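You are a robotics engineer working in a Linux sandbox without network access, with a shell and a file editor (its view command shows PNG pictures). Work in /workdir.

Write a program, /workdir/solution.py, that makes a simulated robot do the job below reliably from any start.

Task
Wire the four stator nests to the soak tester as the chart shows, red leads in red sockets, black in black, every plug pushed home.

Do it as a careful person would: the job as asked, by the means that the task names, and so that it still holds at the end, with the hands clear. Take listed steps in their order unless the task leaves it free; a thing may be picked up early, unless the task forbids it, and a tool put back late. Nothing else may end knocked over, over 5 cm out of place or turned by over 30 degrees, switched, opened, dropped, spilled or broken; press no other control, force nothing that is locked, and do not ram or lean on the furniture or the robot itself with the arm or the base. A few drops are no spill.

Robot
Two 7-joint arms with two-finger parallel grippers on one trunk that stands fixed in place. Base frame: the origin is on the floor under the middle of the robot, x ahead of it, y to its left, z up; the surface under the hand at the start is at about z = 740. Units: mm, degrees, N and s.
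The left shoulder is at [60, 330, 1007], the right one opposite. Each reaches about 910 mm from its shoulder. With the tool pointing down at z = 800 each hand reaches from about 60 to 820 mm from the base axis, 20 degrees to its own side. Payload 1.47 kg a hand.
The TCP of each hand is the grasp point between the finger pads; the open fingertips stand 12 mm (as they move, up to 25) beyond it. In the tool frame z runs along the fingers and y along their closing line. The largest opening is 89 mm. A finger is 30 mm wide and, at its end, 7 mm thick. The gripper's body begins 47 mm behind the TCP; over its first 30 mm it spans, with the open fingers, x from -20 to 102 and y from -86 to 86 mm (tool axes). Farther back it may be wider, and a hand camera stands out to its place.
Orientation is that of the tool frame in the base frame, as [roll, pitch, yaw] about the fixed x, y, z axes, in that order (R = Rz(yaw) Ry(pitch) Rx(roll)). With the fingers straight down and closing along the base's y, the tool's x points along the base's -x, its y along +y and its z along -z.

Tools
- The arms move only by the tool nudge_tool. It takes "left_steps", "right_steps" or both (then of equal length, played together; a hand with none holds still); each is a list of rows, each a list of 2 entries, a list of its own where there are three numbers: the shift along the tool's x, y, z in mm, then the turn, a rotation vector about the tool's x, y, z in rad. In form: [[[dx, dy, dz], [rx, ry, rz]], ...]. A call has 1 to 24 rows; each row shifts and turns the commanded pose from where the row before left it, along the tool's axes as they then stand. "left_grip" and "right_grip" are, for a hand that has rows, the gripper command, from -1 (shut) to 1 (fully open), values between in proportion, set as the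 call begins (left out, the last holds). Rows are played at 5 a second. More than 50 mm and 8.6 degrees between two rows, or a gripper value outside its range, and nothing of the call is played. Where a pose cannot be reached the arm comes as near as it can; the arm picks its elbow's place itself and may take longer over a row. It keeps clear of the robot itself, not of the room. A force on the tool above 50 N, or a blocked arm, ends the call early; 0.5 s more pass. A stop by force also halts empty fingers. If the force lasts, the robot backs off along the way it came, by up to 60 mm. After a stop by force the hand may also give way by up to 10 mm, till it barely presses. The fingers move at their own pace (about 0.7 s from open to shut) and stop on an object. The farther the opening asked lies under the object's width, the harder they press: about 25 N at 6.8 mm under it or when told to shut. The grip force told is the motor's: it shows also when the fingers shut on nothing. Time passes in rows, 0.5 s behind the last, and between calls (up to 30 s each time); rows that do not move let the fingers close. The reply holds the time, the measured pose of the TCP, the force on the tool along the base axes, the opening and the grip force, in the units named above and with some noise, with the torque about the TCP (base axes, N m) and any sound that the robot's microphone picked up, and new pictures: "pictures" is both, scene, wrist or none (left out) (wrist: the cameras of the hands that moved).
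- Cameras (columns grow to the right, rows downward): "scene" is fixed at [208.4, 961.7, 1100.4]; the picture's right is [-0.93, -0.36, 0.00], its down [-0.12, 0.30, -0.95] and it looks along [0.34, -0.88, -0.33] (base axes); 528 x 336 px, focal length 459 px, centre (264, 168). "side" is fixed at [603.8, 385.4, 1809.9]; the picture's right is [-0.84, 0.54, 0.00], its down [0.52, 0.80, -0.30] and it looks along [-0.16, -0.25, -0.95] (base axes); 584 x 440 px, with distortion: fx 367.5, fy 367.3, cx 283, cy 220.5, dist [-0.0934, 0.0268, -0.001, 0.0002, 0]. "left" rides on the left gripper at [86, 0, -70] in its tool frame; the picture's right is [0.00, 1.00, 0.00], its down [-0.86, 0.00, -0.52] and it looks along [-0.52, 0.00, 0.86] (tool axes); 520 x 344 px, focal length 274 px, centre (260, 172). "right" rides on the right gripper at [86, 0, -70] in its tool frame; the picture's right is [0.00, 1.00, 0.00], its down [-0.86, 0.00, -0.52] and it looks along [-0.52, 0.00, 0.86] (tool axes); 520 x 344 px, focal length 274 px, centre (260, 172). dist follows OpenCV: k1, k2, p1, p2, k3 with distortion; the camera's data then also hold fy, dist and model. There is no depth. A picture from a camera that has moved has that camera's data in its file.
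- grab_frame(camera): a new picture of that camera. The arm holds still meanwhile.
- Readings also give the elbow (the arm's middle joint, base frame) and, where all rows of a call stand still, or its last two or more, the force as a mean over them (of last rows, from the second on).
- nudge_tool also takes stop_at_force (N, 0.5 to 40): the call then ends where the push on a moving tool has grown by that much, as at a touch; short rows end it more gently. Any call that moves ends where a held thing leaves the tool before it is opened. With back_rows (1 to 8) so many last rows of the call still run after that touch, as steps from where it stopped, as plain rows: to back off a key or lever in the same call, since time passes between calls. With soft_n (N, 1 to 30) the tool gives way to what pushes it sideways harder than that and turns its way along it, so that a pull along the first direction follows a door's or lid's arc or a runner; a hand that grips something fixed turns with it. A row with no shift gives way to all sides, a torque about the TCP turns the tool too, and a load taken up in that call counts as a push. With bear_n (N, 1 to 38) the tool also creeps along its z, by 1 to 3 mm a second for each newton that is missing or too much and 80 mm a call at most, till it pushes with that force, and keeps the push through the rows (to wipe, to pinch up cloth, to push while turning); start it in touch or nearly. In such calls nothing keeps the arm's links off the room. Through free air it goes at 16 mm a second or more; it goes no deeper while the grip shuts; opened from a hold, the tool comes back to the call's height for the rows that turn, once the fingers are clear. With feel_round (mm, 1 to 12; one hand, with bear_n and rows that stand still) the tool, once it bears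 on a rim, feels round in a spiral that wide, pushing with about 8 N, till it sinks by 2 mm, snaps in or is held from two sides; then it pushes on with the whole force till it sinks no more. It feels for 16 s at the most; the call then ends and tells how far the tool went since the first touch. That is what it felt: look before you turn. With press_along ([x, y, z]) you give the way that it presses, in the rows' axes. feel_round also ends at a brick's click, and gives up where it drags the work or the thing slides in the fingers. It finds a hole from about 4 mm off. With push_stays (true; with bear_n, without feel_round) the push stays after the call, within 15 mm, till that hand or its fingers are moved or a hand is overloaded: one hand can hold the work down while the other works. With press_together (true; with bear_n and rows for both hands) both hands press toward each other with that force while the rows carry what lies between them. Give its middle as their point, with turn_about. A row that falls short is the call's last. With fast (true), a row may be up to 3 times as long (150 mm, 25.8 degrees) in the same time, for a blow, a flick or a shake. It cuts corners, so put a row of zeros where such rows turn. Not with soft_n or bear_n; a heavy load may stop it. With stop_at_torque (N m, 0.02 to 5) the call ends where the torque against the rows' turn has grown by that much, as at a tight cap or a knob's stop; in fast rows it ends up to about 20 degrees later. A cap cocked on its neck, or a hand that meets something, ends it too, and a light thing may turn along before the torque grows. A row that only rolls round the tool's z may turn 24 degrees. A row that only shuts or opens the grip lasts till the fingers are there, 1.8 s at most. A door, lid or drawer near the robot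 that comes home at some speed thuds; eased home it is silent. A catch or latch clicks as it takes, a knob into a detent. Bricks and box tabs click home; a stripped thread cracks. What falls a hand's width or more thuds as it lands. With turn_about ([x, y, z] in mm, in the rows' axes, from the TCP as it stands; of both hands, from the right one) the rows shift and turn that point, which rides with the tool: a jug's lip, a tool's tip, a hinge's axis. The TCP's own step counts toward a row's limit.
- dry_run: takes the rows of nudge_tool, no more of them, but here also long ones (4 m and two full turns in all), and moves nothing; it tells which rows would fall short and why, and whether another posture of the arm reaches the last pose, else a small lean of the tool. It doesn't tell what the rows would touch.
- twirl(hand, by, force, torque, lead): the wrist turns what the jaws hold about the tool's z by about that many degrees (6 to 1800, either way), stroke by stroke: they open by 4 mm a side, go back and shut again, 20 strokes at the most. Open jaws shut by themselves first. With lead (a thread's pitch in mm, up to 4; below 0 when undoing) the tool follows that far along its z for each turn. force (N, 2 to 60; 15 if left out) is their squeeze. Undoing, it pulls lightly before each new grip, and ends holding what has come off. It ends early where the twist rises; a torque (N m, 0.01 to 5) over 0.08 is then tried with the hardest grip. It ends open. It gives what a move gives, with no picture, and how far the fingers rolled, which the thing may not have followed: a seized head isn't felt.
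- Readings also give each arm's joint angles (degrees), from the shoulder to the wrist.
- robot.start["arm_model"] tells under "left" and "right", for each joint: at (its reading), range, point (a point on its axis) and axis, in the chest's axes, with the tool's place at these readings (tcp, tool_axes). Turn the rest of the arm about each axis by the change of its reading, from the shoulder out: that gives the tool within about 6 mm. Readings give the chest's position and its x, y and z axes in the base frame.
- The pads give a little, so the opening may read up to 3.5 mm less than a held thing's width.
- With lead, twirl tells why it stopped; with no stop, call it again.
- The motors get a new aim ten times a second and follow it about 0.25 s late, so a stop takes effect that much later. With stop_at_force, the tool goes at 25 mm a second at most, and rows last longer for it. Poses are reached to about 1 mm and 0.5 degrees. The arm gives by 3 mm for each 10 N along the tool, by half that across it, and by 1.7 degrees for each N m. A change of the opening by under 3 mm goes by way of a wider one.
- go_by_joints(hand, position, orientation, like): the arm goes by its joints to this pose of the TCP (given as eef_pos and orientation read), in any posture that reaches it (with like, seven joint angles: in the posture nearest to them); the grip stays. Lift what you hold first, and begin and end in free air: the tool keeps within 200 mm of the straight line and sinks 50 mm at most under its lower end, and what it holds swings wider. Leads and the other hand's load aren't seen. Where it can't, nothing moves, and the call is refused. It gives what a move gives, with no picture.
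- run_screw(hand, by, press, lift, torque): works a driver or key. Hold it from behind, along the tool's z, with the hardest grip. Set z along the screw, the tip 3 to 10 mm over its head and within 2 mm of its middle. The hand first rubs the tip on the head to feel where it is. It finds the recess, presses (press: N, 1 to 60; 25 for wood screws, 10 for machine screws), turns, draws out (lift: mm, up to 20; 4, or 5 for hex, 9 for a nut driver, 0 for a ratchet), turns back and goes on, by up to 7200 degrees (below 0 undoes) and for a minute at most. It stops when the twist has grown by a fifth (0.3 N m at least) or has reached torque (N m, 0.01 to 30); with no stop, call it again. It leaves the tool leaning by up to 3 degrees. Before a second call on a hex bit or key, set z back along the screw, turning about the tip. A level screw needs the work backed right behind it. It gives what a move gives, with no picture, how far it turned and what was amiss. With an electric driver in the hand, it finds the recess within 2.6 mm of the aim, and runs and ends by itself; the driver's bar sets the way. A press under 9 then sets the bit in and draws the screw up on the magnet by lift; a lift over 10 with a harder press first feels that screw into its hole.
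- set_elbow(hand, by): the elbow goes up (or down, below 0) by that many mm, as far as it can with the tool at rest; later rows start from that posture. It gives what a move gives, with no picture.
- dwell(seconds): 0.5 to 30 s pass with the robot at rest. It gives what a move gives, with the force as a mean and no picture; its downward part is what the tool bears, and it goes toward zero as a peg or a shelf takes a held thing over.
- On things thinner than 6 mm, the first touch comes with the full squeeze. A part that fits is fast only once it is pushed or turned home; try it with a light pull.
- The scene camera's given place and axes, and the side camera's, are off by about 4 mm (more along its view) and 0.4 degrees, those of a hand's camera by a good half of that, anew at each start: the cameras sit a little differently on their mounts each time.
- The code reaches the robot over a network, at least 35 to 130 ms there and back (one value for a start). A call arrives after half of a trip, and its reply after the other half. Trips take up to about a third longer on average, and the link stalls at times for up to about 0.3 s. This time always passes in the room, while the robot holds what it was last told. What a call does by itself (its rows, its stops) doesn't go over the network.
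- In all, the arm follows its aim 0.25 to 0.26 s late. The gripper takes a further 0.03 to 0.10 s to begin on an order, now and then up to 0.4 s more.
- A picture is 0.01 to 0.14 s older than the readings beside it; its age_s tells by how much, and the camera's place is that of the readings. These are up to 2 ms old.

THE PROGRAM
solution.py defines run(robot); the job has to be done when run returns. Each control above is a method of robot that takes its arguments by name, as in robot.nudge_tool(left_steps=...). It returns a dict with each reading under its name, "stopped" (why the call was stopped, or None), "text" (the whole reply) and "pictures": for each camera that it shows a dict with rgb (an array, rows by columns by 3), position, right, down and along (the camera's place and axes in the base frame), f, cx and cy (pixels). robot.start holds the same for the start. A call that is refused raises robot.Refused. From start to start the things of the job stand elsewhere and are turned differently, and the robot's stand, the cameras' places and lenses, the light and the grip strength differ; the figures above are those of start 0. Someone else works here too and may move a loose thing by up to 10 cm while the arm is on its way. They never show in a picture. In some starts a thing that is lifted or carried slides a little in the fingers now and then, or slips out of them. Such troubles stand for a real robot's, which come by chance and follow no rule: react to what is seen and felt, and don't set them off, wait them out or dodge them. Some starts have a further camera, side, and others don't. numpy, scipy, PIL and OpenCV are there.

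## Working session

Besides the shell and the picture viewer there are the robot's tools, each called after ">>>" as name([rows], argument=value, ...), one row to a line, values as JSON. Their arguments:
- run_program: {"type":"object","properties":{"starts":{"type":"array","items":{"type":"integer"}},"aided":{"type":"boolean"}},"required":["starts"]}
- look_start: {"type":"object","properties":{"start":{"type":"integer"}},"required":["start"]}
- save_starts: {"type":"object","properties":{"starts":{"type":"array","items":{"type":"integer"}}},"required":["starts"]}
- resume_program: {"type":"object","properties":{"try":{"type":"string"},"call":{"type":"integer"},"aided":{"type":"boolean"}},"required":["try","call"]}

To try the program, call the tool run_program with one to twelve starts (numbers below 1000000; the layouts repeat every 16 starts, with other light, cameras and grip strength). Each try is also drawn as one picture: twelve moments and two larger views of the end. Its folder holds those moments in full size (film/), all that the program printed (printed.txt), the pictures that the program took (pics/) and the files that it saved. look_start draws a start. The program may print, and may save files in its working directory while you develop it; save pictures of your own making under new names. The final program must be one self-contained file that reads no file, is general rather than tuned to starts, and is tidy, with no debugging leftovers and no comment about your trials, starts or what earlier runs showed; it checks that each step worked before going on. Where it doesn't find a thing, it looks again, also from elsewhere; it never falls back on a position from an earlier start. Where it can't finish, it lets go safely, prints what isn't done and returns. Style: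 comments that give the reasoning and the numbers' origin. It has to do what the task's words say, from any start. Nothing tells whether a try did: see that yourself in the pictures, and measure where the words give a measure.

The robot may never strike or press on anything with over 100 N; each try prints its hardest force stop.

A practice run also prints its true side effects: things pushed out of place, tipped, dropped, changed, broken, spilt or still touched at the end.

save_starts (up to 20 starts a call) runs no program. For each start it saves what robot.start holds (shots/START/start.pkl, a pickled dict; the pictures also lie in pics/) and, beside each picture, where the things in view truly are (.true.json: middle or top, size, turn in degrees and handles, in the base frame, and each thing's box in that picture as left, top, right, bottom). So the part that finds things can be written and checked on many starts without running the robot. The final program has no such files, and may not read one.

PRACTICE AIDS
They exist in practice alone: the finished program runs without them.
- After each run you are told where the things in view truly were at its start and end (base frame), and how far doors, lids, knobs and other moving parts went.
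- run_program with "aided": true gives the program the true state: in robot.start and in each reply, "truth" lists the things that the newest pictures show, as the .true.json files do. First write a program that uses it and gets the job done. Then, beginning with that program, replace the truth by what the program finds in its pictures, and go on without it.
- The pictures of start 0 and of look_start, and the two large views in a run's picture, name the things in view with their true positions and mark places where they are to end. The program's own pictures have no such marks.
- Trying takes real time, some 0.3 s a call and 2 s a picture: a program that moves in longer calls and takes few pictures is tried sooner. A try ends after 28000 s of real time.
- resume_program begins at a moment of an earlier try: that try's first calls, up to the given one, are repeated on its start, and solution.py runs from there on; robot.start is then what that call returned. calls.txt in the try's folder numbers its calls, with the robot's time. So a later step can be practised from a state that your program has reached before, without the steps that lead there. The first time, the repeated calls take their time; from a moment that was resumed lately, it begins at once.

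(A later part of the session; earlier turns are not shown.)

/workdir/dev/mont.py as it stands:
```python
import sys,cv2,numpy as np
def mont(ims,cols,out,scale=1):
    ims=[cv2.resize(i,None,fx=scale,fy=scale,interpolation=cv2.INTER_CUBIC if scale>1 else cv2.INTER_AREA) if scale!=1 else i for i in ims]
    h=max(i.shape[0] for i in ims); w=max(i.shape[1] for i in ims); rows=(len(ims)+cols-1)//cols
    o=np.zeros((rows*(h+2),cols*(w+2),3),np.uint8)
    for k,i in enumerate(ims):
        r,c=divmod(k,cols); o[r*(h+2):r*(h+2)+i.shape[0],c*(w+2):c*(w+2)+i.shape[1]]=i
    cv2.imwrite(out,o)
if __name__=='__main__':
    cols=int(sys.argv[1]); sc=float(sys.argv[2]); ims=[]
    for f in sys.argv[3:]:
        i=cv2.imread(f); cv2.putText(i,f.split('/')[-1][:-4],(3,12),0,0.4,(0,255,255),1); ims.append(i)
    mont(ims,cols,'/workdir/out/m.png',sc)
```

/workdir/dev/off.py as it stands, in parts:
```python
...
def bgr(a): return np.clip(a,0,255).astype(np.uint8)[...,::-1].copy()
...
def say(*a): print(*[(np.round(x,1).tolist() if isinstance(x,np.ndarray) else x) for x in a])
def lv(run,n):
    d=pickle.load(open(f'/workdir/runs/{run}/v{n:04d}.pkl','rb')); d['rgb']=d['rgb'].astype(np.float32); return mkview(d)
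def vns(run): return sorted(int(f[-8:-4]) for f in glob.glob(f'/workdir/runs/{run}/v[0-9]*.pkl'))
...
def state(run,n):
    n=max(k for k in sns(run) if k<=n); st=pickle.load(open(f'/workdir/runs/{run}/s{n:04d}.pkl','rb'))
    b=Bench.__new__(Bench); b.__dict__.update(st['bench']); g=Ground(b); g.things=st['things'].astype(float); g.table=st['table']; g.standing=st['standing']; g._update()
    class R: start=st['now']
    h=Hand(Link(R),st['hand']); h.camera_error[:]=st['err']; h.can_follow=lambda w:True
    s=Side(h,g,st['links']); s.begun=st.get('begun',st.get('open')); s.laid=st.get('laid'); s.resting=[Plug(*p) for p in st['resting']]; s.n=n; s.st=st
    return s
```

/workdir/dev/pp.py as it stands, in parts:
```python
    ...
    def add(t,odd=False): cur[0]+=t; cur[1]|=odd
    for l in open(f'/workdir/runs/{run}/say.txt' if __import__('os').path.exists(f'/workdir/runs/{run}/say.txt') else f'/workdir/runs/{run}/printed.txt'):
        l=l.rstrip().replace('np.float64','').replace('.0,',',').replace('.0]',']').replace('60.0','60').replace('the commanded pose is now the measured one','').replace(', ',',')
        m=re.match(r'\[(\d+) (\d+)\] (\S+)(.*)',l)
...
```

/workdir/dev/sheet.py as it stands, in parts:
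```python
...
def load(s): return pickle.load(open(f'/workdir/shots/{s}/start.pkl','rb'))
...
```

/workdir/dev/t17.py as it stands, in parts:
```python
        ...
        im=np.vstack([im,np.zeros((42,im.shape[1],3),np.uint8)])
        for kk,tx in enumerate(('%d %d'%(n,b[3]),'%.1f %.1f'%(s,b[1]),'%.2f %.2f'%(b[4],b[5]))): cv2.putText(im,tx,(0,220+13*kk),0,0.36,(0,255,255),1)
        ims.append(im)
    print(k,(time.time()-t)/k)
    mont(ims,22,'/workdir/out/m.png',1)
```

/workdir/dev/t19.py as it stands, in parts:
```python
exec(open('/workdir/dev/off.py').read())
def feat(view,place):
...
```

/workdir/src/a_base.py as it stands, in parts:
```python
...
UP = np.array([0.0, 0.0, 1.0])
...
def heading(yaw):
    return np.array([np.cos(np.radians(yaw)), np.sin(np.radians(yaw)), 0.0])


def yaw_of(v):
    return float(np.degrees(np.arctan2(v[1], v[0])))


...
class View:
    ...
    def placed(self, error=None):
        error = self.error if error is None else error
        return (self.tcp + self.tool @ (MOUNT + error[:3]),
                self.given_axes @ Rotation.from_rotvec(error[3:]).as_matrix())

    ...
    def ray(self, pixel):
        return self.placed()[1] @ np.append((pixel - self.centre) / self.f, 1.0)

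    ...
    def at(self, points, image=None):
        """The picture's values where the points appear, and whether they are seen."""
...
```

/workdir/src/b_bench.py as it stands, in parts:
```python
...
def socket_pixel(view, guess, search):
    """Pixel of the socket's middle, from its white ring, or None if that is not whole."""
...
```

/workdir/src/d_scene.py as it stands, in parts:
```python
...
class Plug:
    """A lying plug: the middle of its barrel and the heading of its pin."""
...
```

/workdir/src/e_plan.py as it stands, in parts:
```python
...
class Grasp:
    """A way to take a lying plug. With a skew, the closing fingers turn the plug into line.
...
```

```bash
cd /workdir && python3 - <<'EOF'
exec(open('/workdir/dev/off.py').read())
ims=[]
for run,f in (('016_start22',147),('016_start22',793),('016_start26',534),('016_start22',845)):
    N=vns(run); L=[max(n for n in N if n<f)]+([n for n in N if f<n<f+9][:2])
    for k,n in enumerate(L):
        v=lv(run,n); im=bgr(255*(v.rgb/255)**0.6); im=im[70:280,130:390]; im=cv2.resize(im,None,fx=1.4,fy=1.4,interpolation=cv2.INTER_CUBIC); cv2.putText(im,run[-2:]+' '+str(n),(5,20),0,0.6,(0,255,255),2); ims.append(im)
for n in (166,299,306):
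    n=min(vns('016_start22'),key=lambda k:abs(k-n)); v=lv('016_start22',n); im=cv2.resize(bgr(v.rgb)[:,47:473],(364,294)); cv2.putText(im,str(n),(5,20),0,0.6,(0,255,255),2); ims.append(im)
mont(ims[:9]+ims[-3:],3,'/workdir/out/m.png',1)
EOF
sed -n '/^14[0-9] /p;/^15[0-9] /p;/^16[0-3] /p' runs/016_start22/log.txt | cut -c1-150
```

```text
140 185.0 nudge l n=13 [701.6, 531.7, 1168.7] [-179.9, -60.1, -40.4] F[-0.5, 0.3, 0.0] w12.5 J[-23, 24, -15, 74, 67, 76, -90] 
141 dry ok
142 189.9 nudge l n=19 [652.5, 229.0, 864.6] [179.9, 29.8, -130.1] F[0.0, -1.0, 0.2] w12.1 J[38, 27, -24, 107, -27, 39, -93] 
144 191.3 nudge l n=3 [653.1, 229.7, 819.6] [179.9, 29.8, -130.0] F[-0.2, 0.0, -0.3] w12.1 J[38, 32, -24, 108, -28, 34, -90] 
145 194.3 nudge l n=12 [653.2, 230.8, 819.8] [179.9, 30.3, -130.0] F[-0.1, -1.0, -0.1] w12.1 J[39, 32, -26, 108, -27, 34, -90] 
146 195.2 nudge l n=2 [653.3, 229.1, 819.7] [179.9, 30.3, -130.0] F[0.7, 0.3, -0.1] w12.1 J[39, 32, -25, 108, -27, 34, -90] 
147 212.6 nudge l n=3 [651.3, 234.5, 809.0] [-179.5, 30.6, -133.2] F[2.9, 1.9, 8.0] w12.4 J[37, 32, -24, 111, -31, 29, -90] 
149 214.1 nudge l n=1 [651.2, 234.4, 809.3] [-179.5, 30.5, -133.2] F[-0.5, -0.4, -0.5] w17.3 J[37, 32, -24, 111, -31, 29, -90] 
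150 215.0 nudge l n=2 [649.3, 227.6, 807.9] [179.4, 29.5, -130.5] F[-0.1, -0.2, 0.2] w17.3 J[37, 33, -23, 108, -28, 33, -89] 
151 216.0 nudge l n=1 [649.3, 227.5, 807.9] [179.4, 29.5, -130.5] F[-0.5, 0.5, -0.4] w0.0 J[37, 33, -23, 108, -28, 33, -89] 
152 217.9 nudge l n=7 [649.2, 227.1, 798.4] [179.4, 29.5, -130.4] F[-1.0, 0.8, 3.6] w0.0 J[37, 34, -23, 108, -29, 32, -88] 
154 220.1 nudge l n=8 [649.8, 227.7, 822.0] [179.4, 29.5, -130.5] F[-0.5, 0.5, -1.0] w0.0 J[37, 31, -23, 108, -28, 35, -90] 
155 221.5 nudge l n=4 [652.8, 228.9, 916.2] [-179.8, 29.9, -129.9] F[0.4, 0.8, -0.4] w0.0 J[37, 22, -22, 105, -28, 46, -95] 
156 222.6 nudge l n=1 [652.8, 228.9, 916.0] [-179.8, 30.0, -129.9] F[0.2, 0.9, 0.2] w28.2 J[37, 22, -22, 105, -28, 46, -95] 
157 dry ok
158 223.8 nudge l n=3 [653.8, 228.8, 966.6] [-179.8, 29.9, -129.9] F[-0.1, 0.5, -0.4] w28.2 J[36, 18, -21, 101, -27, 52, -98] 
159 dry ok
160 226.7 nudge l n=11 [472.3, 500.8, 965.7] [179.9, -30.8, -110.0] F[0.2, -0.2, -0.4] w28.2 J[-2, 18, -36, 98, 26, 95, -153] 
162 dry ok
163 229.1 nudge l n=8 [727.0, 498.2, 965.0] [179.8, -31.2, -69.9] F[-0.2, -0.5, 0.8] w28.2 J[-13, 54, -29, 44, 54, 93, -103] 
```

View /workdir/out/m.png

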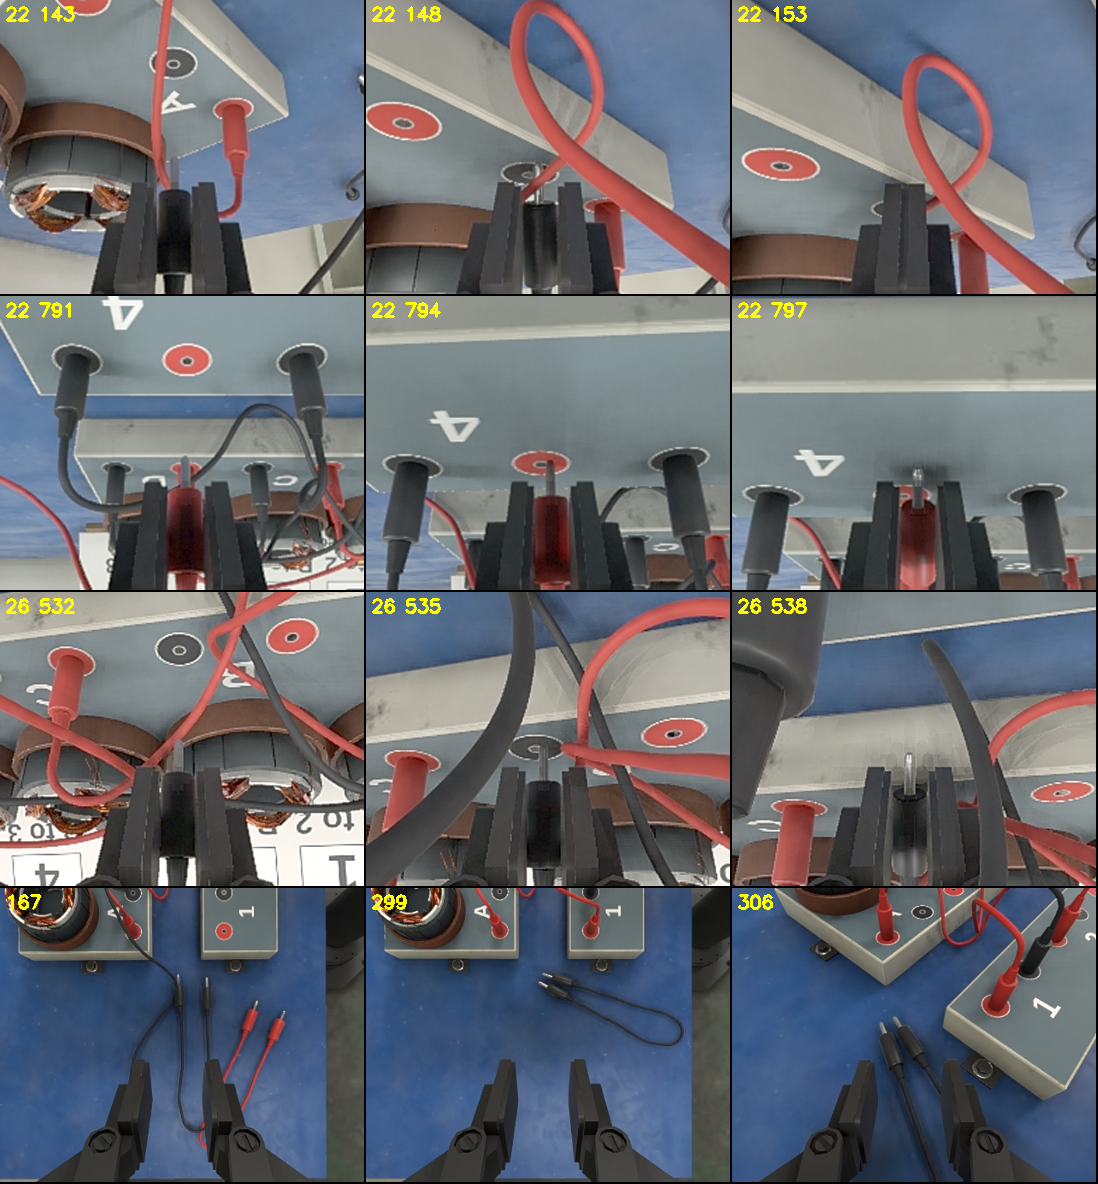

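```bash
cd /workdir && cat > dev/t20.py <<'EOF'
exec(open('/workdir/dev/off.py').read())
import re
R=[]; ims=[]
for run in sorted(glob.glob('/workdir/runs/01[56]_*')):
    r=run.split('/')[-1]; L={int(l.split()[0]):l for l in open(run+'/log.txt')}; N=vns(r); last=-9
    for l in open(run+'/say.txt'):
        m=re.match(r'\[(\d+) \d+\] feel \[(.*)\] (\w+)',l)
        if m and not(run.endswith('16') and int(m[1])>680):
            n=int(m[1]); d=np.array([float(x) for x in m[2].split(',')]); o=re.findall(r'\[(.*?)\]',L[n-1])
            if n-last<8: continue
            last=n
            dt=float(L[n].split()[1])-float(L[n-1].split()[1]); yaw=float(o[1].split(',')[2])
            k=max(q for q in N if q<n); v=lv(r,k); s=state(r,n) if 0 else None
            p0=np.array([float(x) for x in o[0].split(',')]); p1=np.array([float(x) for x in re.findall(r'\[(.*?)\]',L[n])[0].split(',')])
            e=p0-(p1-d)
            R.append((int(r[-2:]),n,dt,d@heading(yaw),d@heading(yaw+90),d[2],e@heading(yaw),e@heading(yaw+90),m[3]=='True',k))
R=np.array(R); q=R[:,2]<5.6
print(q.sum(),'quick mean',R[q,3:8].mean(0),'sd',R[q,3:8].std(0))
print(R[~q][:,:9])
hold=Grasp(Plug(0,[0,0,6.],0)).hold
for row in list(R[~q])+list(R[q][::14]):
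    r=('015' if 17<row[0]<22 else '016')+'_start%d'%row[0]; v=lv(r,int(row[9])); tip=v.tcp+v.tool@hold.tip
    al,ac=np.mgrid[-50:12:0.25,-8:8.1:0.25]; rgb,_=v.at(tip-al[...,None]*UP+ac[...,None]*v.tool[:,1])
    im=bgr(255*(rgb/255)**0.5); cv2.line(im,(0,200),(15,200),(0,255,0),1); cv2.line(im,(32,225),(32,247),(0,255,0),1)
    im=np.vstack([im,np.zeros((42,im.shape[1],3),np.uint8)])
    for kk,tx in enumerate(('%d %d'%(row[0],row[1]),'%.0fs %.0f'%(row[2],row[5]),'%.1f %.1f'%(row[3],row[4]))): cv2.putText(im,tx,(0,260+13*kk),0,0.36,(0,255,255),1)
    ims.append(im)
mont(ims,22,'/workdir/out/m.png',1)
EOF
python3 dev/t20.py
```

```text
190 quick mean [  0.05   0.08 -15.57  -0.    -0.01] sd [0.4  0.48 0.89 0.45 0.47]
[[ 18.   110.     5.9   -0.21   0.54 -15.     0.7   -0.63   1.  ]
 [ 18.   264.     6.4    0.86  -0.25 -18.3   -0.06  -0.82   1.  ]
 [ 18.   574.     6.3    0.47  -0.32 -16.6    0.18  -0.98   1.  ]
 [ 19.   185.     7.6    0.29  -1.1  -15.9    0.26   0.15   1.  ]
 [ 19.   252.    16.7   -0.03   0.41 -16.2   -0.57   0.2    1.  ]
 [ 19.   375.     8.     0.27  -0.75 -15.3   -0.19  -0.07   1.  ]
 [ 19.   469.     9.2    0.41   1.45 -16.4   -0.15   0.16   1.  ]
 [ 19.   502.    11.5    0.2   -1.26 -16.5    0.04  -0.94   1.  ]
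 [ 19.   552.     7.1    0.41  -0.04 -16.1    0.02   0.63   1.  ]
 [ 21.   413.     8.1   -0.2   -0.92 -16.2   -0.64   0.3    1.  ]
 [ 16.   183.     8.2    1.33  -1.32 -14.7   -0.22   0.03   1.  ]
 [ 16.   497.    11.5    0.31  -0.32 -16.5   -0.27  -0.75   1.  ]
 [ 16.   647.     8.3   -0.27  -0.76 -16.3    0.72   0.54   1.  ]
 [ 16.   678.    18.2   -1.24   0.7  -13.4    0.     0.     0.  ]
 [ 22.   147.    17.4   -2.77  -4.94  -7.8    0.08   0.06   0.  ]
 [ 22.   194.    14.9   -0.87  -0.64 -16.8    0.34   0.62   1.  ]
 [ 22.   793.    17.3   -3.21  -4.29  -4.5    1.    -0.1    0.  ]
 [ 23.    77.    13.4    0.59   1.6  -16.8    0.15  -0.16   1.  ]
 [ 23.   273.     8.9    0.55  -0.33 -15.1    0.67  -0.08   1.  ]
 [ 23.   397.     9.2    0.45  -0.23 -16.2   -0.81   0.57   1.  ]
 [ 23.   510.     8.3    1.06  -0.58 -16.3   -0.46  -0.49   1.  ]
 [ 24.   367.     5.7    0.2   -0.57 -16.1   -0.44  -0.38   1.  ]
 [ 24.   431.    11.2    0.71   0.49 -17.1    0.1   -0.89   1.  ]
 [ 24.   498.     7.3    0.19  -0.47 -15.5    0.37   0.78   1.  ]
 [ 26.   534.    17.4   -3.58  -4.48  -3.8    0.06   0.21   0.  ]
 [ 27.    79.     6.3    0.72  -0.53 -16.    -0.48  -0.42   1.  ]
 [ 27.   319.    13.8    0.8   -0.45 -17.2    0.75   0.27   1.  ]
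 [ 27.   466.     5.7    0.62  -1.12 -16.2   -0.6   -0.51   1.  ]
 [ 27.   509.     7.1    0.97  -0.33 -16.1   -0.24  -0.21   1.  ]
 [ 27.   609.     7.5    0.11  -1.2  -15.2    0.36  -0.34   1.  ]
 [ 28.   272.     7.2    1.19   0.33 -16.9   -0.32   0.16   1.  ]
 [ 28.   368.     5.6    0.47  -0.39 -16.3   -0.41  -0.11   1.  ]
 [ 28.   523.     8.1   -0.03  -1.02 -15.9   -0.18  -0.74   1.  ]
 [ 29.    79.    13.     0.48  -1.91 -16.6   -0.31  -0.05   1.  ]
 [ 29.   143.    15.     1.15   0.21 -16.8   -0.69  -0.4    1.  ]
 [ 29.   425.     8.5    0.39  -0.92 -15.6    0.31  -0.06   1.  ]
 [ 29.   457.     6.7    0.48   0.42 -16.2   -0.41   0.58   1.  ]
 [ 29.   524.     6.1    0.74  -0.58 -16.2    1.07   0.28   1.  ]
 [ 29.   623.     8.2    0.5   -1.1  -16.1   -0.1    0.2    1.  ]
 [ 29.   656.     8.6    0.99  -1.55 -16.1   -0.16  -0.23   1.  ]
 [ 30.   225.     8.7   -0.5   -0.8  -15.2   -0.5    0.1    1.  ]
 [ 31.   278.    13.     0.45  -1.5  -17.9    0.02   0.71   1.  ]
 [ 31.   453.    10.    -0.39  -0.5  -16.3   -0.4    0.36   1.  ]
 [ 31.   484.    12.4   -0.03  -0.45 -17.2   -0.27  -0.07   1.  ]]
```

View /workdir/out/m.png

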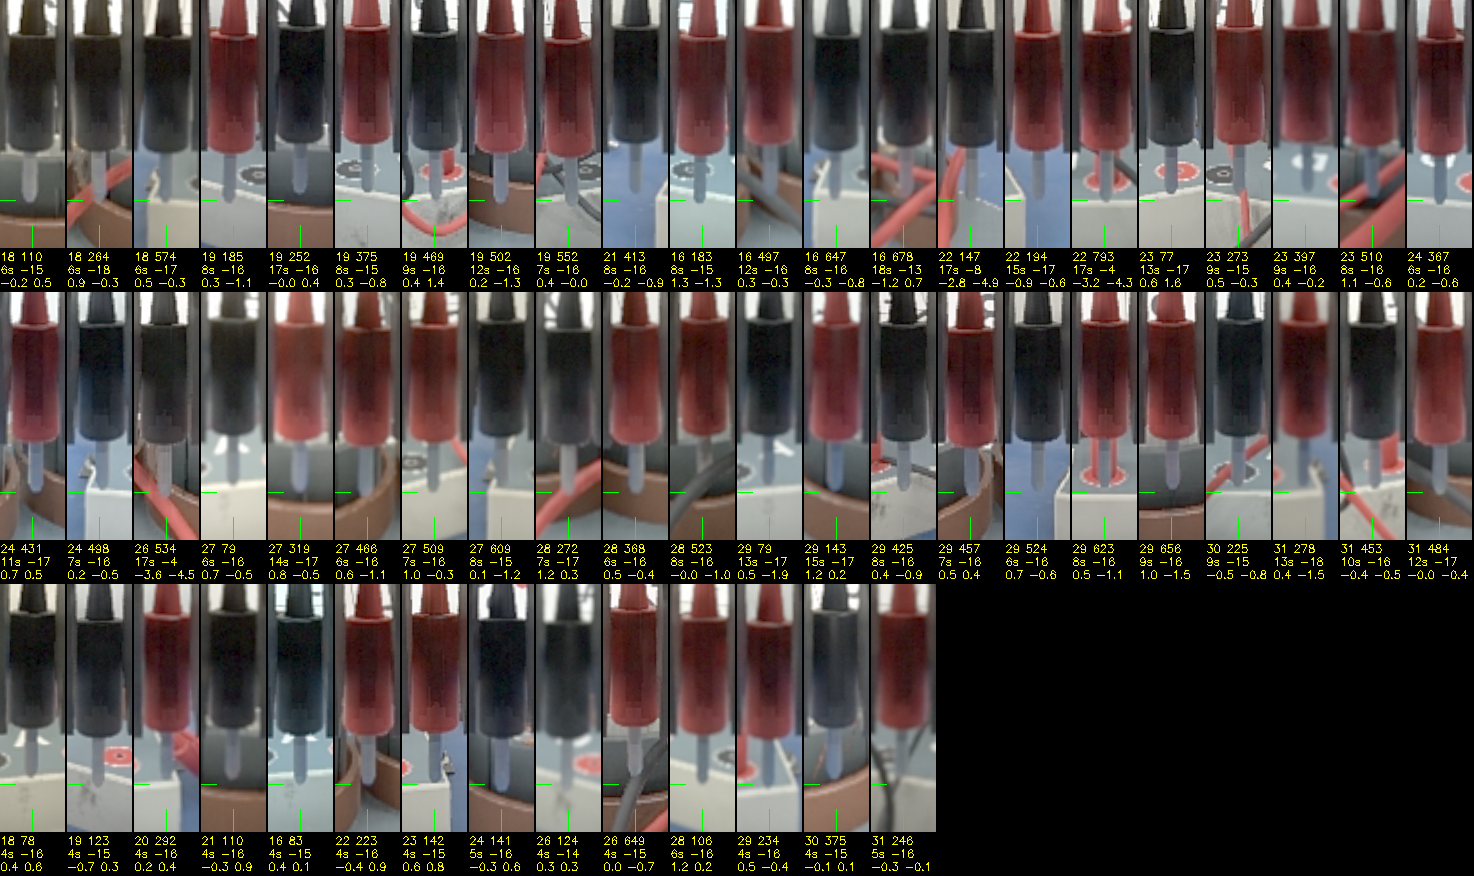

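```bash
cd /workdir && cat > dev/t21.py <<'EOF'
src=open('/workdir/dev/t20.py').read().split("R=np.array(R)")[0]; exec(src)
R=np.array(R); hold=Grasp(Plug(0,[0,0,6.],0)).hold; O=[]; B={}
for row in R:
    r=('015' if 17<row[0]<22 else '016')+'_start%d'%row[0]; v=lv(r,int(row[9])); tip=v.tcp+v.tool@hold.tip
    if r not in B: B[r]=pickle.load(open(f'/workdir/runs/{r}/s{sns(r)[0]:04d}.pkl','rb'))['bench']['sockets'].reshape(-1,3)
    hole=B[r][np.linalg.norm(B[r][:,:2]-tip[:2],axis=1).argmin()]; yaw=yaw_of(v.tool[:,1])+90; h,l=heading(yaw),heading(yaw+90)
    px=socket_pixel(v,hole,4); so=np.full(2,np.nan)
    if px is not None:
        e=v.placed()[0]; ray=v.ray(px); P=e+ray*(hole[2]-e[2])/ray[2]; so=np.array([(P-hole)@h,(P-hole)@l])
    # pin: symmetric edges
    al,ac=np.mgrid[-11:-3:0.5,-6:6.01:0.1]; rgb,_=v.at(tip-al[...,None]*UP+ac[...,None]*l)
    g=np.linalg.norm(np.gradient(rgb.mean(0),axis=0),axis=1); w=19
    sc=np.sqrt(g[:-2*w]*g[2*w:]); x=ac[0,w:-w]; sc[np.abs(x)>2.5]=0; pin=x[sc.argmax()]
    O.append((*so,pin,v.who=='left'))
O=np.array(O); q=R[:,2]<5.6
np.set_printoptions(precision=2)
for nm,m in(('quick',q),('slow',~q)):
    print(nm,'socket h,l',np.nanmean(O[m,:2],0),np.nanstd(O[m,:2],0),'pin',O[m,2].mean(),O[m,2].std())
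el=R[:,7]+O[:,2]-np.nan_to_num(O[:,1]); eh=R[:,6]-np.nan_to_num(O[:,0])
for nm,e in(('l err',el),('l settle only',R[:,7]),('l pin only',O[:,2]),('l socket only',-np.nan_to_num(O[:,1])),('h err',eh),('h settle only',R[:,6])):
    print(nm,[(a,int(m.sum()),round((~q[m]).mean(),2)) for a,b in zip((-9,-1.2,-0.6,0,0.6,1.2),(-1.2,-0.6,0,0.6,1.2,9)) for m in[(e>a)&(e<=b)] if m.any()])
for s in np.unique(R[:,0]):
    print(int(s),*['%s sock %s pin %.1f±%.1f slow %d'%(k,np.nanmean(O[m,:2],0).round(1),O[m,2].mean(),O[m,2].std(),(~q[m]).sum()) for k in(1,0) for m in[(R[:,0]==s)&(O[:,3]==k)]])
for a,b in zip(R[R[:,8]==0],O[R[:,8]==0]): print(a[:8],b)
EOF
python3 dev/t21.py 2>&1 | sed 's/np.float64//g'
```

```text
quick socket h,l [-0.02 -0.02] [0.3  0.21] pin -0.02421052631578913 0.6151962954979978
slow socket h,l [-0.    0.03] [0.3  0.25] pin -0.009090909090908756 0.41276131217259965
l err [(-9, 9, (0.11)), (-1.2, 38, (0.21)), (-0.6, 77, (0.21)), (0, 65, (0.2)), (0.6, 35, (0.11)), (1.2, 10, (0.2))]
l settle only [(-1.2, 27, (0.26)), (-0.6, 96, (0.18)), (0, 87, (0.18)), (0.6, 24, (0.17))]
l pin only [(-9, 4, (0.0)), (-1.2, 25, (0.12)), (-0.6, 98, (0.21)), (0, 85, (0.2)), (0.6, 19, (0.16)), (1.2, 3, (0.0))]
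l socket only [(-1.2, 1, (0.0)), (-0.6, 118, (0.19)), (0, 115, (0.19))]
h err [(-9, 1, (0.0)), (-1.2, 36, (0.22)), (-0.6, 77, (0.21)), (0, 86, (0.14)), (0.6, 31, (0.26)), (1.2, 3, (0.0))]
h settle only [(-1.2, 19, (0.16)), (-0.6, 100, (0.22)), (0, 91, (0.14)), (0.6, 24, (0.25))]
16 1 sock [-0.1 -0.1] pin 0.2±0.2 slow 1 0 sock [0.  0.1] pin -0.2±0.4 slow 3
18 1 sock [-0.   0.1] pin 0.4±0.4 slow 2 0 sock [0.1 0. ] pin -0.3±0.4 slow 1
19 1 sock [-0.2 -0.1] pin 0.2±0.4 slow 2 0 sock [0. 0.] pin -0.1±0.3 slow 4
20 1 sock [-0.1 -0.1] pin 0.2±0.3 slow 0 0 sock [ 0. -0.] pin -0.4±0.4 slow 0
21 1 sock [-0.1  0.1] pin -0.1±0.4 slow 0 0 sock [-0.1  0. ] pin -0.3±0.3 slow 1
22 1 sock [-0.2 -0.1] pin 0.0±0.2 slow 2 0 sock [ 0.2 -0. ] pin -0.3±1.1 slow 1
23 1 sock [-0.3 -0.1] pin 0.0±0.3 slow 2 0 sock [ 0.2 -0. ] pin -0.3±0.5 slow 2
24 1 sock [ 0. -0.] pin -0.1±0.2 slow 0 0 sock [-0.1 -0.3] pin -0.1±1.3 slow 3
26 1 sock [-0.   0.1] pin 0.4±0.3 slow 0 0 sock [-0.5 -0. ] pin 0.1±0.4 slow 1
27 1 sock [ 0.4 -0.1] pin 0.0±0.9 slow 2 0 sock [-0.1 -0.2] pin -0.1±0.4 slow 3
28 1 sock [ 0.2 -0.1] pin 0.1±0.3 slow 1 0 sock [0.3 0.2] pin -0.3±0.2 slow 2
29 1 sock [0.  0.1] pin 0.1±1.0 slow 2 0 sock [0.4 0.2] pin -0.2±0.1 slow 5
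30 1 sock [-0.4 -0.1] pin 0.2±0.2 slow 1 0 sock [-0.2  0.3] pin 0.2±0.5 slow 0
31 1 sock [-0.1 -0.2] pin 0.2±0.4 slow 1 0 sock [ 0.1 -0.1] pin -0.2±0.4 slow 2
[ 16.   678.    18.2   -1.24   0.7  -13.4    0.     0.  ] [ nan  nan -0.5  0. ]
[ 22.   147.    17.4   -2.77  -4.94  -7.8    0.08   0.06] [nan nan 0.2 1. ]
[ 22.   793.    17.3   -3.21  -4.29  -4.5    1.    -0.1 ] [ 0.25  0.12 -0.5   0.  ]
[ 23.   461.     3.2   -0.32  -0.16 -11.8   -0.31  -0.74] [ 0.61 -0.15 -0.5   0.  ]
[ 24.   533.     3.6   -0.23  -0.96 -11.7   -0.09  -0.63] [nan nan 2.5 0. ]
[ 26.   534.    17.4   -3.58  -4.48  -3.8    0.06   0.21] [-0.54 -0.07  0.5   0.  ]
[ 27.   138.     3.1   -1.39   0.   -10.9   -0.31  -0.06] [0.65 0.02 0.4  1.  ]
[ 30.   588.     3.5    0.57  -0.92 -12.5    0.51  -0.01] [ nan  nan -0.2  0. ]
```

```bash
cd /workdir && wc -l src/*.py dev/dbg.py && cat src/a_base.py
```

```text
  385 src/a_base.py
  128 src/b_bench.py
   28 src/c_chart.py
  239 src/d_scene.py
  152 src/e_plan.py
  214 src/f_work.py
  404 src/g_job.py
   74 dev/dbg.py
 1624 total
"""Wire the four stator nests to the soak tester as the chart shows.

The hand cameras are calibrated on the sockets, the chart is read, and each
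hand then wires the leads that lie on its side, one plug after the other.
A lying plug is taken with the hand leaning 60 degrees over its cord; a
quarter turn about the fingers' closing line then stands it upright, with
the hand 30 degrees off the vertical and the plug in view of its camera.
Units: mm, degrees (radians where named so), N.
"""
import itertools

import cv2
import numpy as np
from scipy import ndimage
from scipy.optimize import least_squares, linear_sum_assignment, minimize
from scipy.spatial.transform import Rotation

UP = np.array([0.0, 0.0, 1.0])

# The parts, as measured in close pictures.
PIN, BARREL, RELIEF = 14.0, 28.0, 10.0   # lengths along a plug, from its tip
PLUG_RADIUS = 6.0
CORD = 335.0                             # from relief to relief
BOX_HEIGHT = 30.0
SOCKET_RADIUS = 9.4                      # inner edge of the white ring
PAIR_PITCH, PAIR_WIDTH, ROW_GAP = 98.0, 48.0, 113.0

# The hand, in its tool frame.
BENCH_Z = 740.0                          # from the robot's description; only a first guess
MOUNT = np.array([86.0, 0.0, -70.0])     # nominal place of the camera
CAMERA_PITCH = 31.1                      # between its view and the tool's z
FINGER_TIP, FINGER_HALF, FINGER_THICK = 25.0, 15.0, 7.0   # with openings up to 35
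FULL_OPENING = 89.0
OPENING = 28.0                           # 8 a side round a barrel, clear of its twin 38 away


class Trouble(Exception):
    """A step did not work; the caller looks again and retries."""


# ---------------------------------------------------------------- geometry

def unit(v):
    v = np.asarray(v, float)
    return v / np.linalg.norm(v)


def heading(yaw):
    return np.array([np.cos(np.radians(yaw)), np.sin(np.radians(yaw)), 0.0])


def yaw_of(v):
    return float(np.degrees(np.arctan2(v[1], v[0])))


def wrap(angle):
    return (angle + 180.0) % 360.0 - 180.0


def turn(axis, angle):
    return Rotation.from_rotvec(np.radians(angle) * unit(axis)).as_matrix()


def rotvec(matrix):
    return Rotation.from_matrix(matrix).as_rotvec()


def disc(radius):
    return cv2.getStructuringElement(cv2.MORPH_ELLIPSE, (2 * radius + 1, 2 * radius + 1))


def ramp(values, zero, one):
    return np.clip((values - zero) / (one - zero), 0, 1)


def tool_axes(yaw, lean, roll=0.0):
    """Tool axes with the camera toward `yaw` and the fingers tipped by `lean`
    toward that side (below 0: away from it), then rolled about that heading."""
    h = heading(yaw)
    s, c = np.sin(np.radians(lean)), np.cos(np.radians(lean))
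    x, z = c * h + s * UP, s * h - c * UP
    return turn(h, roll) @ np.stack([x, np.cross(z, x), z], 1)


def camera_pose(place, yaw, tilt):
    """Tool pose that puts the camera at `place`, the picture's top toward `yaw`,
    looking down and by `tilt` toward the picture's bottom."""
    axes = tool_axes(yaw, CAMERA_PITCH - tilt)
    return np.asarray(place, float) - axes @ MOUNT, axes


class Grid:
    """Cells on a level plane; rows run along the base's x, columns along its y."""

    def __init__(self, low, high, cell):
        self.low, self.cell = np.asarray(low, float)[:2], cell
        self.shape = tuple(np.ceil((np.asarray(high)[:2] - self.low) / cell).astype(int) + 1)
        self.xy = self.low + cell * np.moveaxis(np.indices(self.shape), 0, -1)

    @classmethod
    def around(cls, middle, half, cell):
        return cls(np.asarray(middle)[:2] - half, np.asarray(middle)[:2] + half, cell)

    def points(self, z):
        return np.dstack([self.xy, np.full(self.shape, float(z))])

    def sample(self, values, points, outside=0.0, order=1):
        index = (np.asarray(points)[..., :2] - self.low) / self.cell
        flat = ndimage.map_coordinates(values, index.reshape(-1, 2).T, order=order, cval=outside)
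        return flat.reshape(index.shape[:-1])


class View:
    """A hand camera's picture. Its place is taken from the TCP reading, in
    which all moves are made, and corrected by the hand's calibration."""

    def __init__(self, hand, picture):
        self.rgb = picture["rgb"].astype(np.float32)
        self.tcp, self.tool = hand.pose
        self.error = hand.camera_error
        u, _, v = np.linalg.svd(np.stack([picture[k] for k in ("right", "down", "along")], 1))
        self.given_axes = u @ v
        self.f = picture["f"]
        self.centre = np.array([picture["cx"], picture["cy"]]) - 0.5   # to pixel indices
        self.clear = self._outside_fingers(hand.opening)

    def placed(self, error=None):
        error = self.error if error is None else error
        return (self.tcp + self.tool @ (MOUNT + error[:3]),
                self.given_axes @ Rotation.from_rotvec(error[3:]).as_matrix())

    def project(self, points, error=None):
        place, axes = self.placed(error)
        local = (np.asarray(points, float) - place) @ axes
        return self.centre + self.f * local[..., :2] / np.maximum(local[..., 2:], 1e-3)

    def ray(self, pixel):
        return self.placed()[1] @ np.append((pixel - self.centre) / self.f, 1.0)

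    def _outside_fingers(self, opening):
        """Pixels not covered by the fingers and their links, with 3 mm to spare."""
        clear = np.ones(self.rgb.shape[:2], np.uint8)
        for side in (1, -1):
            for y0, y1, z0, z1 in ((-3, 12, -15, 28), (-3, 20, -25, 8), (-3, 45, -60, -12)):
                corners = np.array([[x, side * (opening / 2 + y), z] for x in (-18, 18)
                                    for y in (y0, y1) for z in (z0, z1)])
                pixels = self.project(self.tcp + corners @ self.tool.T)
                cv2.fillConvexPoly(clear, cv2.convexHull(pixels.astype(np.int32)), 0)
        return clear

    def at(self, points, image=None):
        """The picture's values where the points appear, and whether they are seen."""
        image = self.rgb if image is None else image
        pixels = np.clip(self.project(points), -9, 9999).astype(np.float32)
        shape = pixels.shape[:-1]
        rows = np.resize(pixels, (-(-pixels.size // 2048), 1024, 2))   # OpenCV wants a modest 2-D array
        values = cv2.remap(image, rows, None, cv2.INTER_LINEAR, borderMode=cv2.BORDER_REPLICATE)
        seen = cv2.remap(self.clear, rows, None, cv2.INTER_NEAREST) > 0
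        return np.resize(values, shape + image.shape[2:]), np.resize(seen, shape)


# -------------------------------------------------------------------- arms

class Kinematics:
    """The arm's chain from robot.start["arm_model"], to plan within its reach."""

    def __init__(self, model, chest):
        self.zero = np.radians(model["at"])
        self.low, self.high = np.radians(model["range"]).T
        self.points = np.array(model["point"]) + chest
        self.axes = np.array([unit(a) for a in model["axis"]])
        self.tcp, self.tool = np.array(model["tcp"]) + chest, np.array(model["tool_axes"]).T
        self.cross = np.array([np.cross(np.eye(3), a) for a in self.axes])

    def forward(self, joints):
        d = (joints - self.zero)[:, None, None]
        turns = np.eye(3) + np.sin(d) * self.cross + (1 - np.cos(d)) * self.cross @ self.cross
        rot, shift = np.eye(3), np.zeros(3)
        points, axes = np.zeros((7, 3)), np.zeros((7, 3))
        for i in range(7):
            points[i], axes[i] = rot @ self.points[i] + shift, rot @ self.axes[i]
            rot = rot @ turns[i]
            shift = points[i] - rot @ self.points[i]
        return rot @ self.tcp + shift, rot @ self.tool, points, axes

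    def solve(self, pose, joints, spare):
        """Joints (radians) near the given ones that reach the pose, or None. They keep `spare`
        degrees from their ends, and the elbow twice that from 21, where the arm is straight."""
        low, high = self.low + np.radians(spare), self.high - np.radians(spare)
        low[3] = np.radians(21 + 2 * spare)
        joints, best = np.clip(joints, low, high), np.inf
        for step in range(40):
            tcp, tool, points, axes = self.forward(joints)
            miss = np.r_[(pose[0] - tcp) / 300, rotvec(pose[1] @ tool.T)]
            size = np.abs(miss).max()
            if size < 2e-3:
                return joints
            if step > 8 and size > 0.98 * best:
                break
            best = min(best, size)
            jacobian = np.vstack([np.cross(axes, tcp - points).T / 300, axes.T])
            for _ in range(2):   # once more without the joints that push against their ends
                move = jacobian.T @ np.linalg.solve(jacobian @ jacobian.T + 1e-3 * np.eye(6), miss)
                jacobian[:, ((joints <= low) & (move < 0)) | ((joints >= high) & (move > 0))] = 0
            joints = np.clip(joints + move * min(1.0, 0.4 / np.abs(move).max()), low, high)
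        return None


class Link:
    """The robot and its latest readings."""

    def __init__(self, robot):
        self.robot, self.now = robot, dict(robot.start)
        self.popped = False   # a plug was heard to leave its socket

    def call(self, control, **arguments):
        try:
            reply = getattr(self.robot, control)(**arguments)
        except self.robot.Refused as why:
            raise Trouble(f"{control} was refused: {why}") from None
        if control != "dry_run":
            self.now.update(reply)
            self.popped |= self.heard("pop")
        return reply

    def heard(self, sound):
        return any(line.startswith("heard") and sound in line for line in self.now["text"].splitlines())


class Hand:
    STILL = [[0.0, 0.0, 0.0], [0.0, 0.0, 0.0]]
    # The usual postures, joints 1 to 6: with the camera inward, and outward, where joint 7 is near its end.
    INWARD, OUTWARD = [30, 25, -25, 110, 25, 70], [55, 50, -45, 110, 0, 60]

    def __init__(self, link, name):
        self.link, self.name = link, name
        self.side = 1 if name == "left" else -1
        self.arm = Kinematics(link.now["arm_model"][name], np.array(link.now["chest position"]))
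        self.camera_error = np.zeros(6)   # shift in tool axes, turn (radians) in the camera's

    def _reading(self, key):
        return np.array(self.link.now[f"{self.name}_{key}"], float)

    @property
    def pose(self):
        angles = self._reading("orientation")
        return self._reading("eef_pos"), Rotation.from_euler("xyz", angles, degrees=True).as_matrix()

    @property
    def opening(self):
        return float(self._reading("grip_width"))

    @property
    def force(self):
        return self._reading("ft_force")

    @property
    def joints(self):
        return np.radians(self._reading("joint angles"))

    def yaw(self, left_yaw):
        """A heading given for the left hand, mirrored for the right one."""
        return wrap(self.side * left_yaw)

    def twist(self, axes):
        """The camera's heading, as for the left hand and in the span that joint 7 can turn through."""
        return (self.side * (yaw_of(axes[:, 1]) + 90) + 215) % 360 - 215

    def reach(self, pose):
        """Joints for the pose, near the usual posture; or None."""
        twist = self.twist(pose[1])
        return self.arm.solve(pose, np.radians((self.OUTWARD if twist > 30 else self.INWARD) + [twist + 20]), 6)

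    def between(self, start, goal, step, angle):
        """Poses on the straight way to the goal, turning the way round that joint 7 allows."""
        spin = self.side * (self.twist(goal[1]) - self.twist(start[1]))
        lean = rotvec(start[1].T @ turn(UP, -spin) @ goal[1])
        n = int(max(np.linalg.norm(goal[0] - start[0]) / step,
                    np.hypot(spin, np.degrees(np.linalg.norm(lean))) / angle)) + 1
        return [(start[0] + s * (goal[0] - start[0]),
                 turn(UP, s * spin) @ start[1] @ Rotation.from_rotvec(s * lean).as_matrix())
                for s in np.arange(1, n + 1) / n]

    def track(self, joints, stops):
        """The joints on the way through the stops, or None. Like the robot, this moves them as little as it can."""
        found = [joints]
        for pose in (pose for leg in zip(stops, stops[1:]) for pose in self.between(*leg, 60, 15)):
            found.append(self.arm.solve(pose, found[-1], 2))
            if found[-1] is None:
                return None
        return found

    def look(self):
        return View(self, self.link.call("grab_frame", camera=self.name)["pictures"][self.name])

    def _rows(self, way, step, angle):
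        (place, axes), rows = self.pose, []
        for goal, goal_axes in way:
            spin = rotvec(axes.T @ goal_axes)
            n = max(1, int(np.ceil(max(np.linalg.norm(goal - place) / step,
                                       np.degrees(np.linalg.norm(spin)) / angle))))
            for _ in range(n):
                rows.append([(axes.T @ (goal - place) / n).tolist(), (spin / n).tolist()])
                axes = axes @ Rotation.from_rotvec(spin / n).as_matrix()
            place = goal
        return rows

    def play(self, rows, opening=None, **options):
        """Play rows; the reply is that of the last call made."""
        if opening is not None:
            options[f"{self.name}_grip"] = 2 * opening / FULL_OPENING - 1
        for i in range(0, len(rows), 24):
            reply = self.link.call("nudge_tool", **{f"{self.name}_steps": rows[i:i + 24]}, **options)
            if reply["stopped"] or "out of reach" in reply["text"]:
                break
        return reply

    def can_follow(self, way):
        reply = self.link.call("dry_run", **{f"{self.name}_steps": self._rows(way, 500, 70)[:24]})
        return "fall short" not in reply["text"]

    def move(self, *way, opening=None, step=40.0, angle=8.0):
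        """Go through the poses in straight lines; a last still row lets the arm settle."""
        reply = self.play(self._rows(way, step, angle) + [self.STILL], opening)
        if reply["stopped"]:
            raise Trouble(f"the {self.name} hand was stopped: {reply['stopped']}")
        if "out of reach" in reply["text"]:
            self._by_joints(self.pose, self.joints)   # brings the aim back to where the hand is
            raise Trouble(f"the {self.name} hand fell short of its aim")

    def settle(self, pose, tolerance=0.5):
        """Correct the aim until the measured pose is the wanted one."""
        for _ in range(4):
            place, axes = self.pose
            if (np.linalg.norm(pose[0] - place) < tolerance
                    and np.degrees(np.linalg.norm(rotvec(axes.T @ pose[1]))) < 0.6):
                return
            self.move(pose)
        if np.linalg.norm(pose[0] - self.pose[0]) > tolerance + 1.5:
            raise Trouble(f"the {self.name} hand does not get to its place")

    def shift(self, by, step=40.0, rest=1, **options):
        """Shift the aim by a vector in base axes, whatever the tool bears on."""
        place, axes = self.pose
        rows = self._rows([(place + by, axes)], step, 8.0)
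        return self.play(rows + [self.STILL] * rest, **options)

    def grip(self, opening):
        self.play([self.STILL], opening)

    def _by_joints(self, pose, joints):
        angles = Rotation.from_matrix(pose[1]).as_euler("xyz", degrees=True)
        self.link.call("go_by_joints", hand=self.name, position=pose[0].tolist(),
                       orientation=angles.tolist(), like=np.degrees(joints).tolist())

    def travel(self, pose, opening=None):
        """Go to a pose in free air, and arrive in the usual posture: straight
        if that ends in it, else by the joints, which lets the hand swing wider."""
        joints, way = self.reach(pose), self.between(self.pose, pose, 500, 45)
        if joints is None:
            raise Trouble(f"a pose is out of the {self.name} hand's reach")
        ends = self.track(self.joints, [self.pose, pose])
        usual = ends is not None and np.abs(ends[-1] - joints).max() < np.radians(35)
        if not (usual and self.can_follow(way)):
            try:
                self._by_joints(pose, joints)
                way = [pose]
            except Trouble:
                if not self.can_follow(way):
                    raise
        self.move(*way, opening=opening)

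    def look_from(self, place, yaw, tilt):
        """A picture from about there: a place out of reach is drawn toward the shoulder."""
        place, home = np.array(place, float), self.arm.points[0] + [350.0, 0.0, 0.0]
        for _ in range(12):
            pose = camera_pose(place, yaw, tilt)
            if self.reach(pose) is not None:
                break
            place[:2] += 20 * unit((home - place)[:2])
        self.travel(pose, OPENING)
        return self.look()

    def park(self):
        self.travel((np.array([380.0, self.side * 400, 1060.0]), tool_axes(self.yaw(-135), 0)), OPENING)
```

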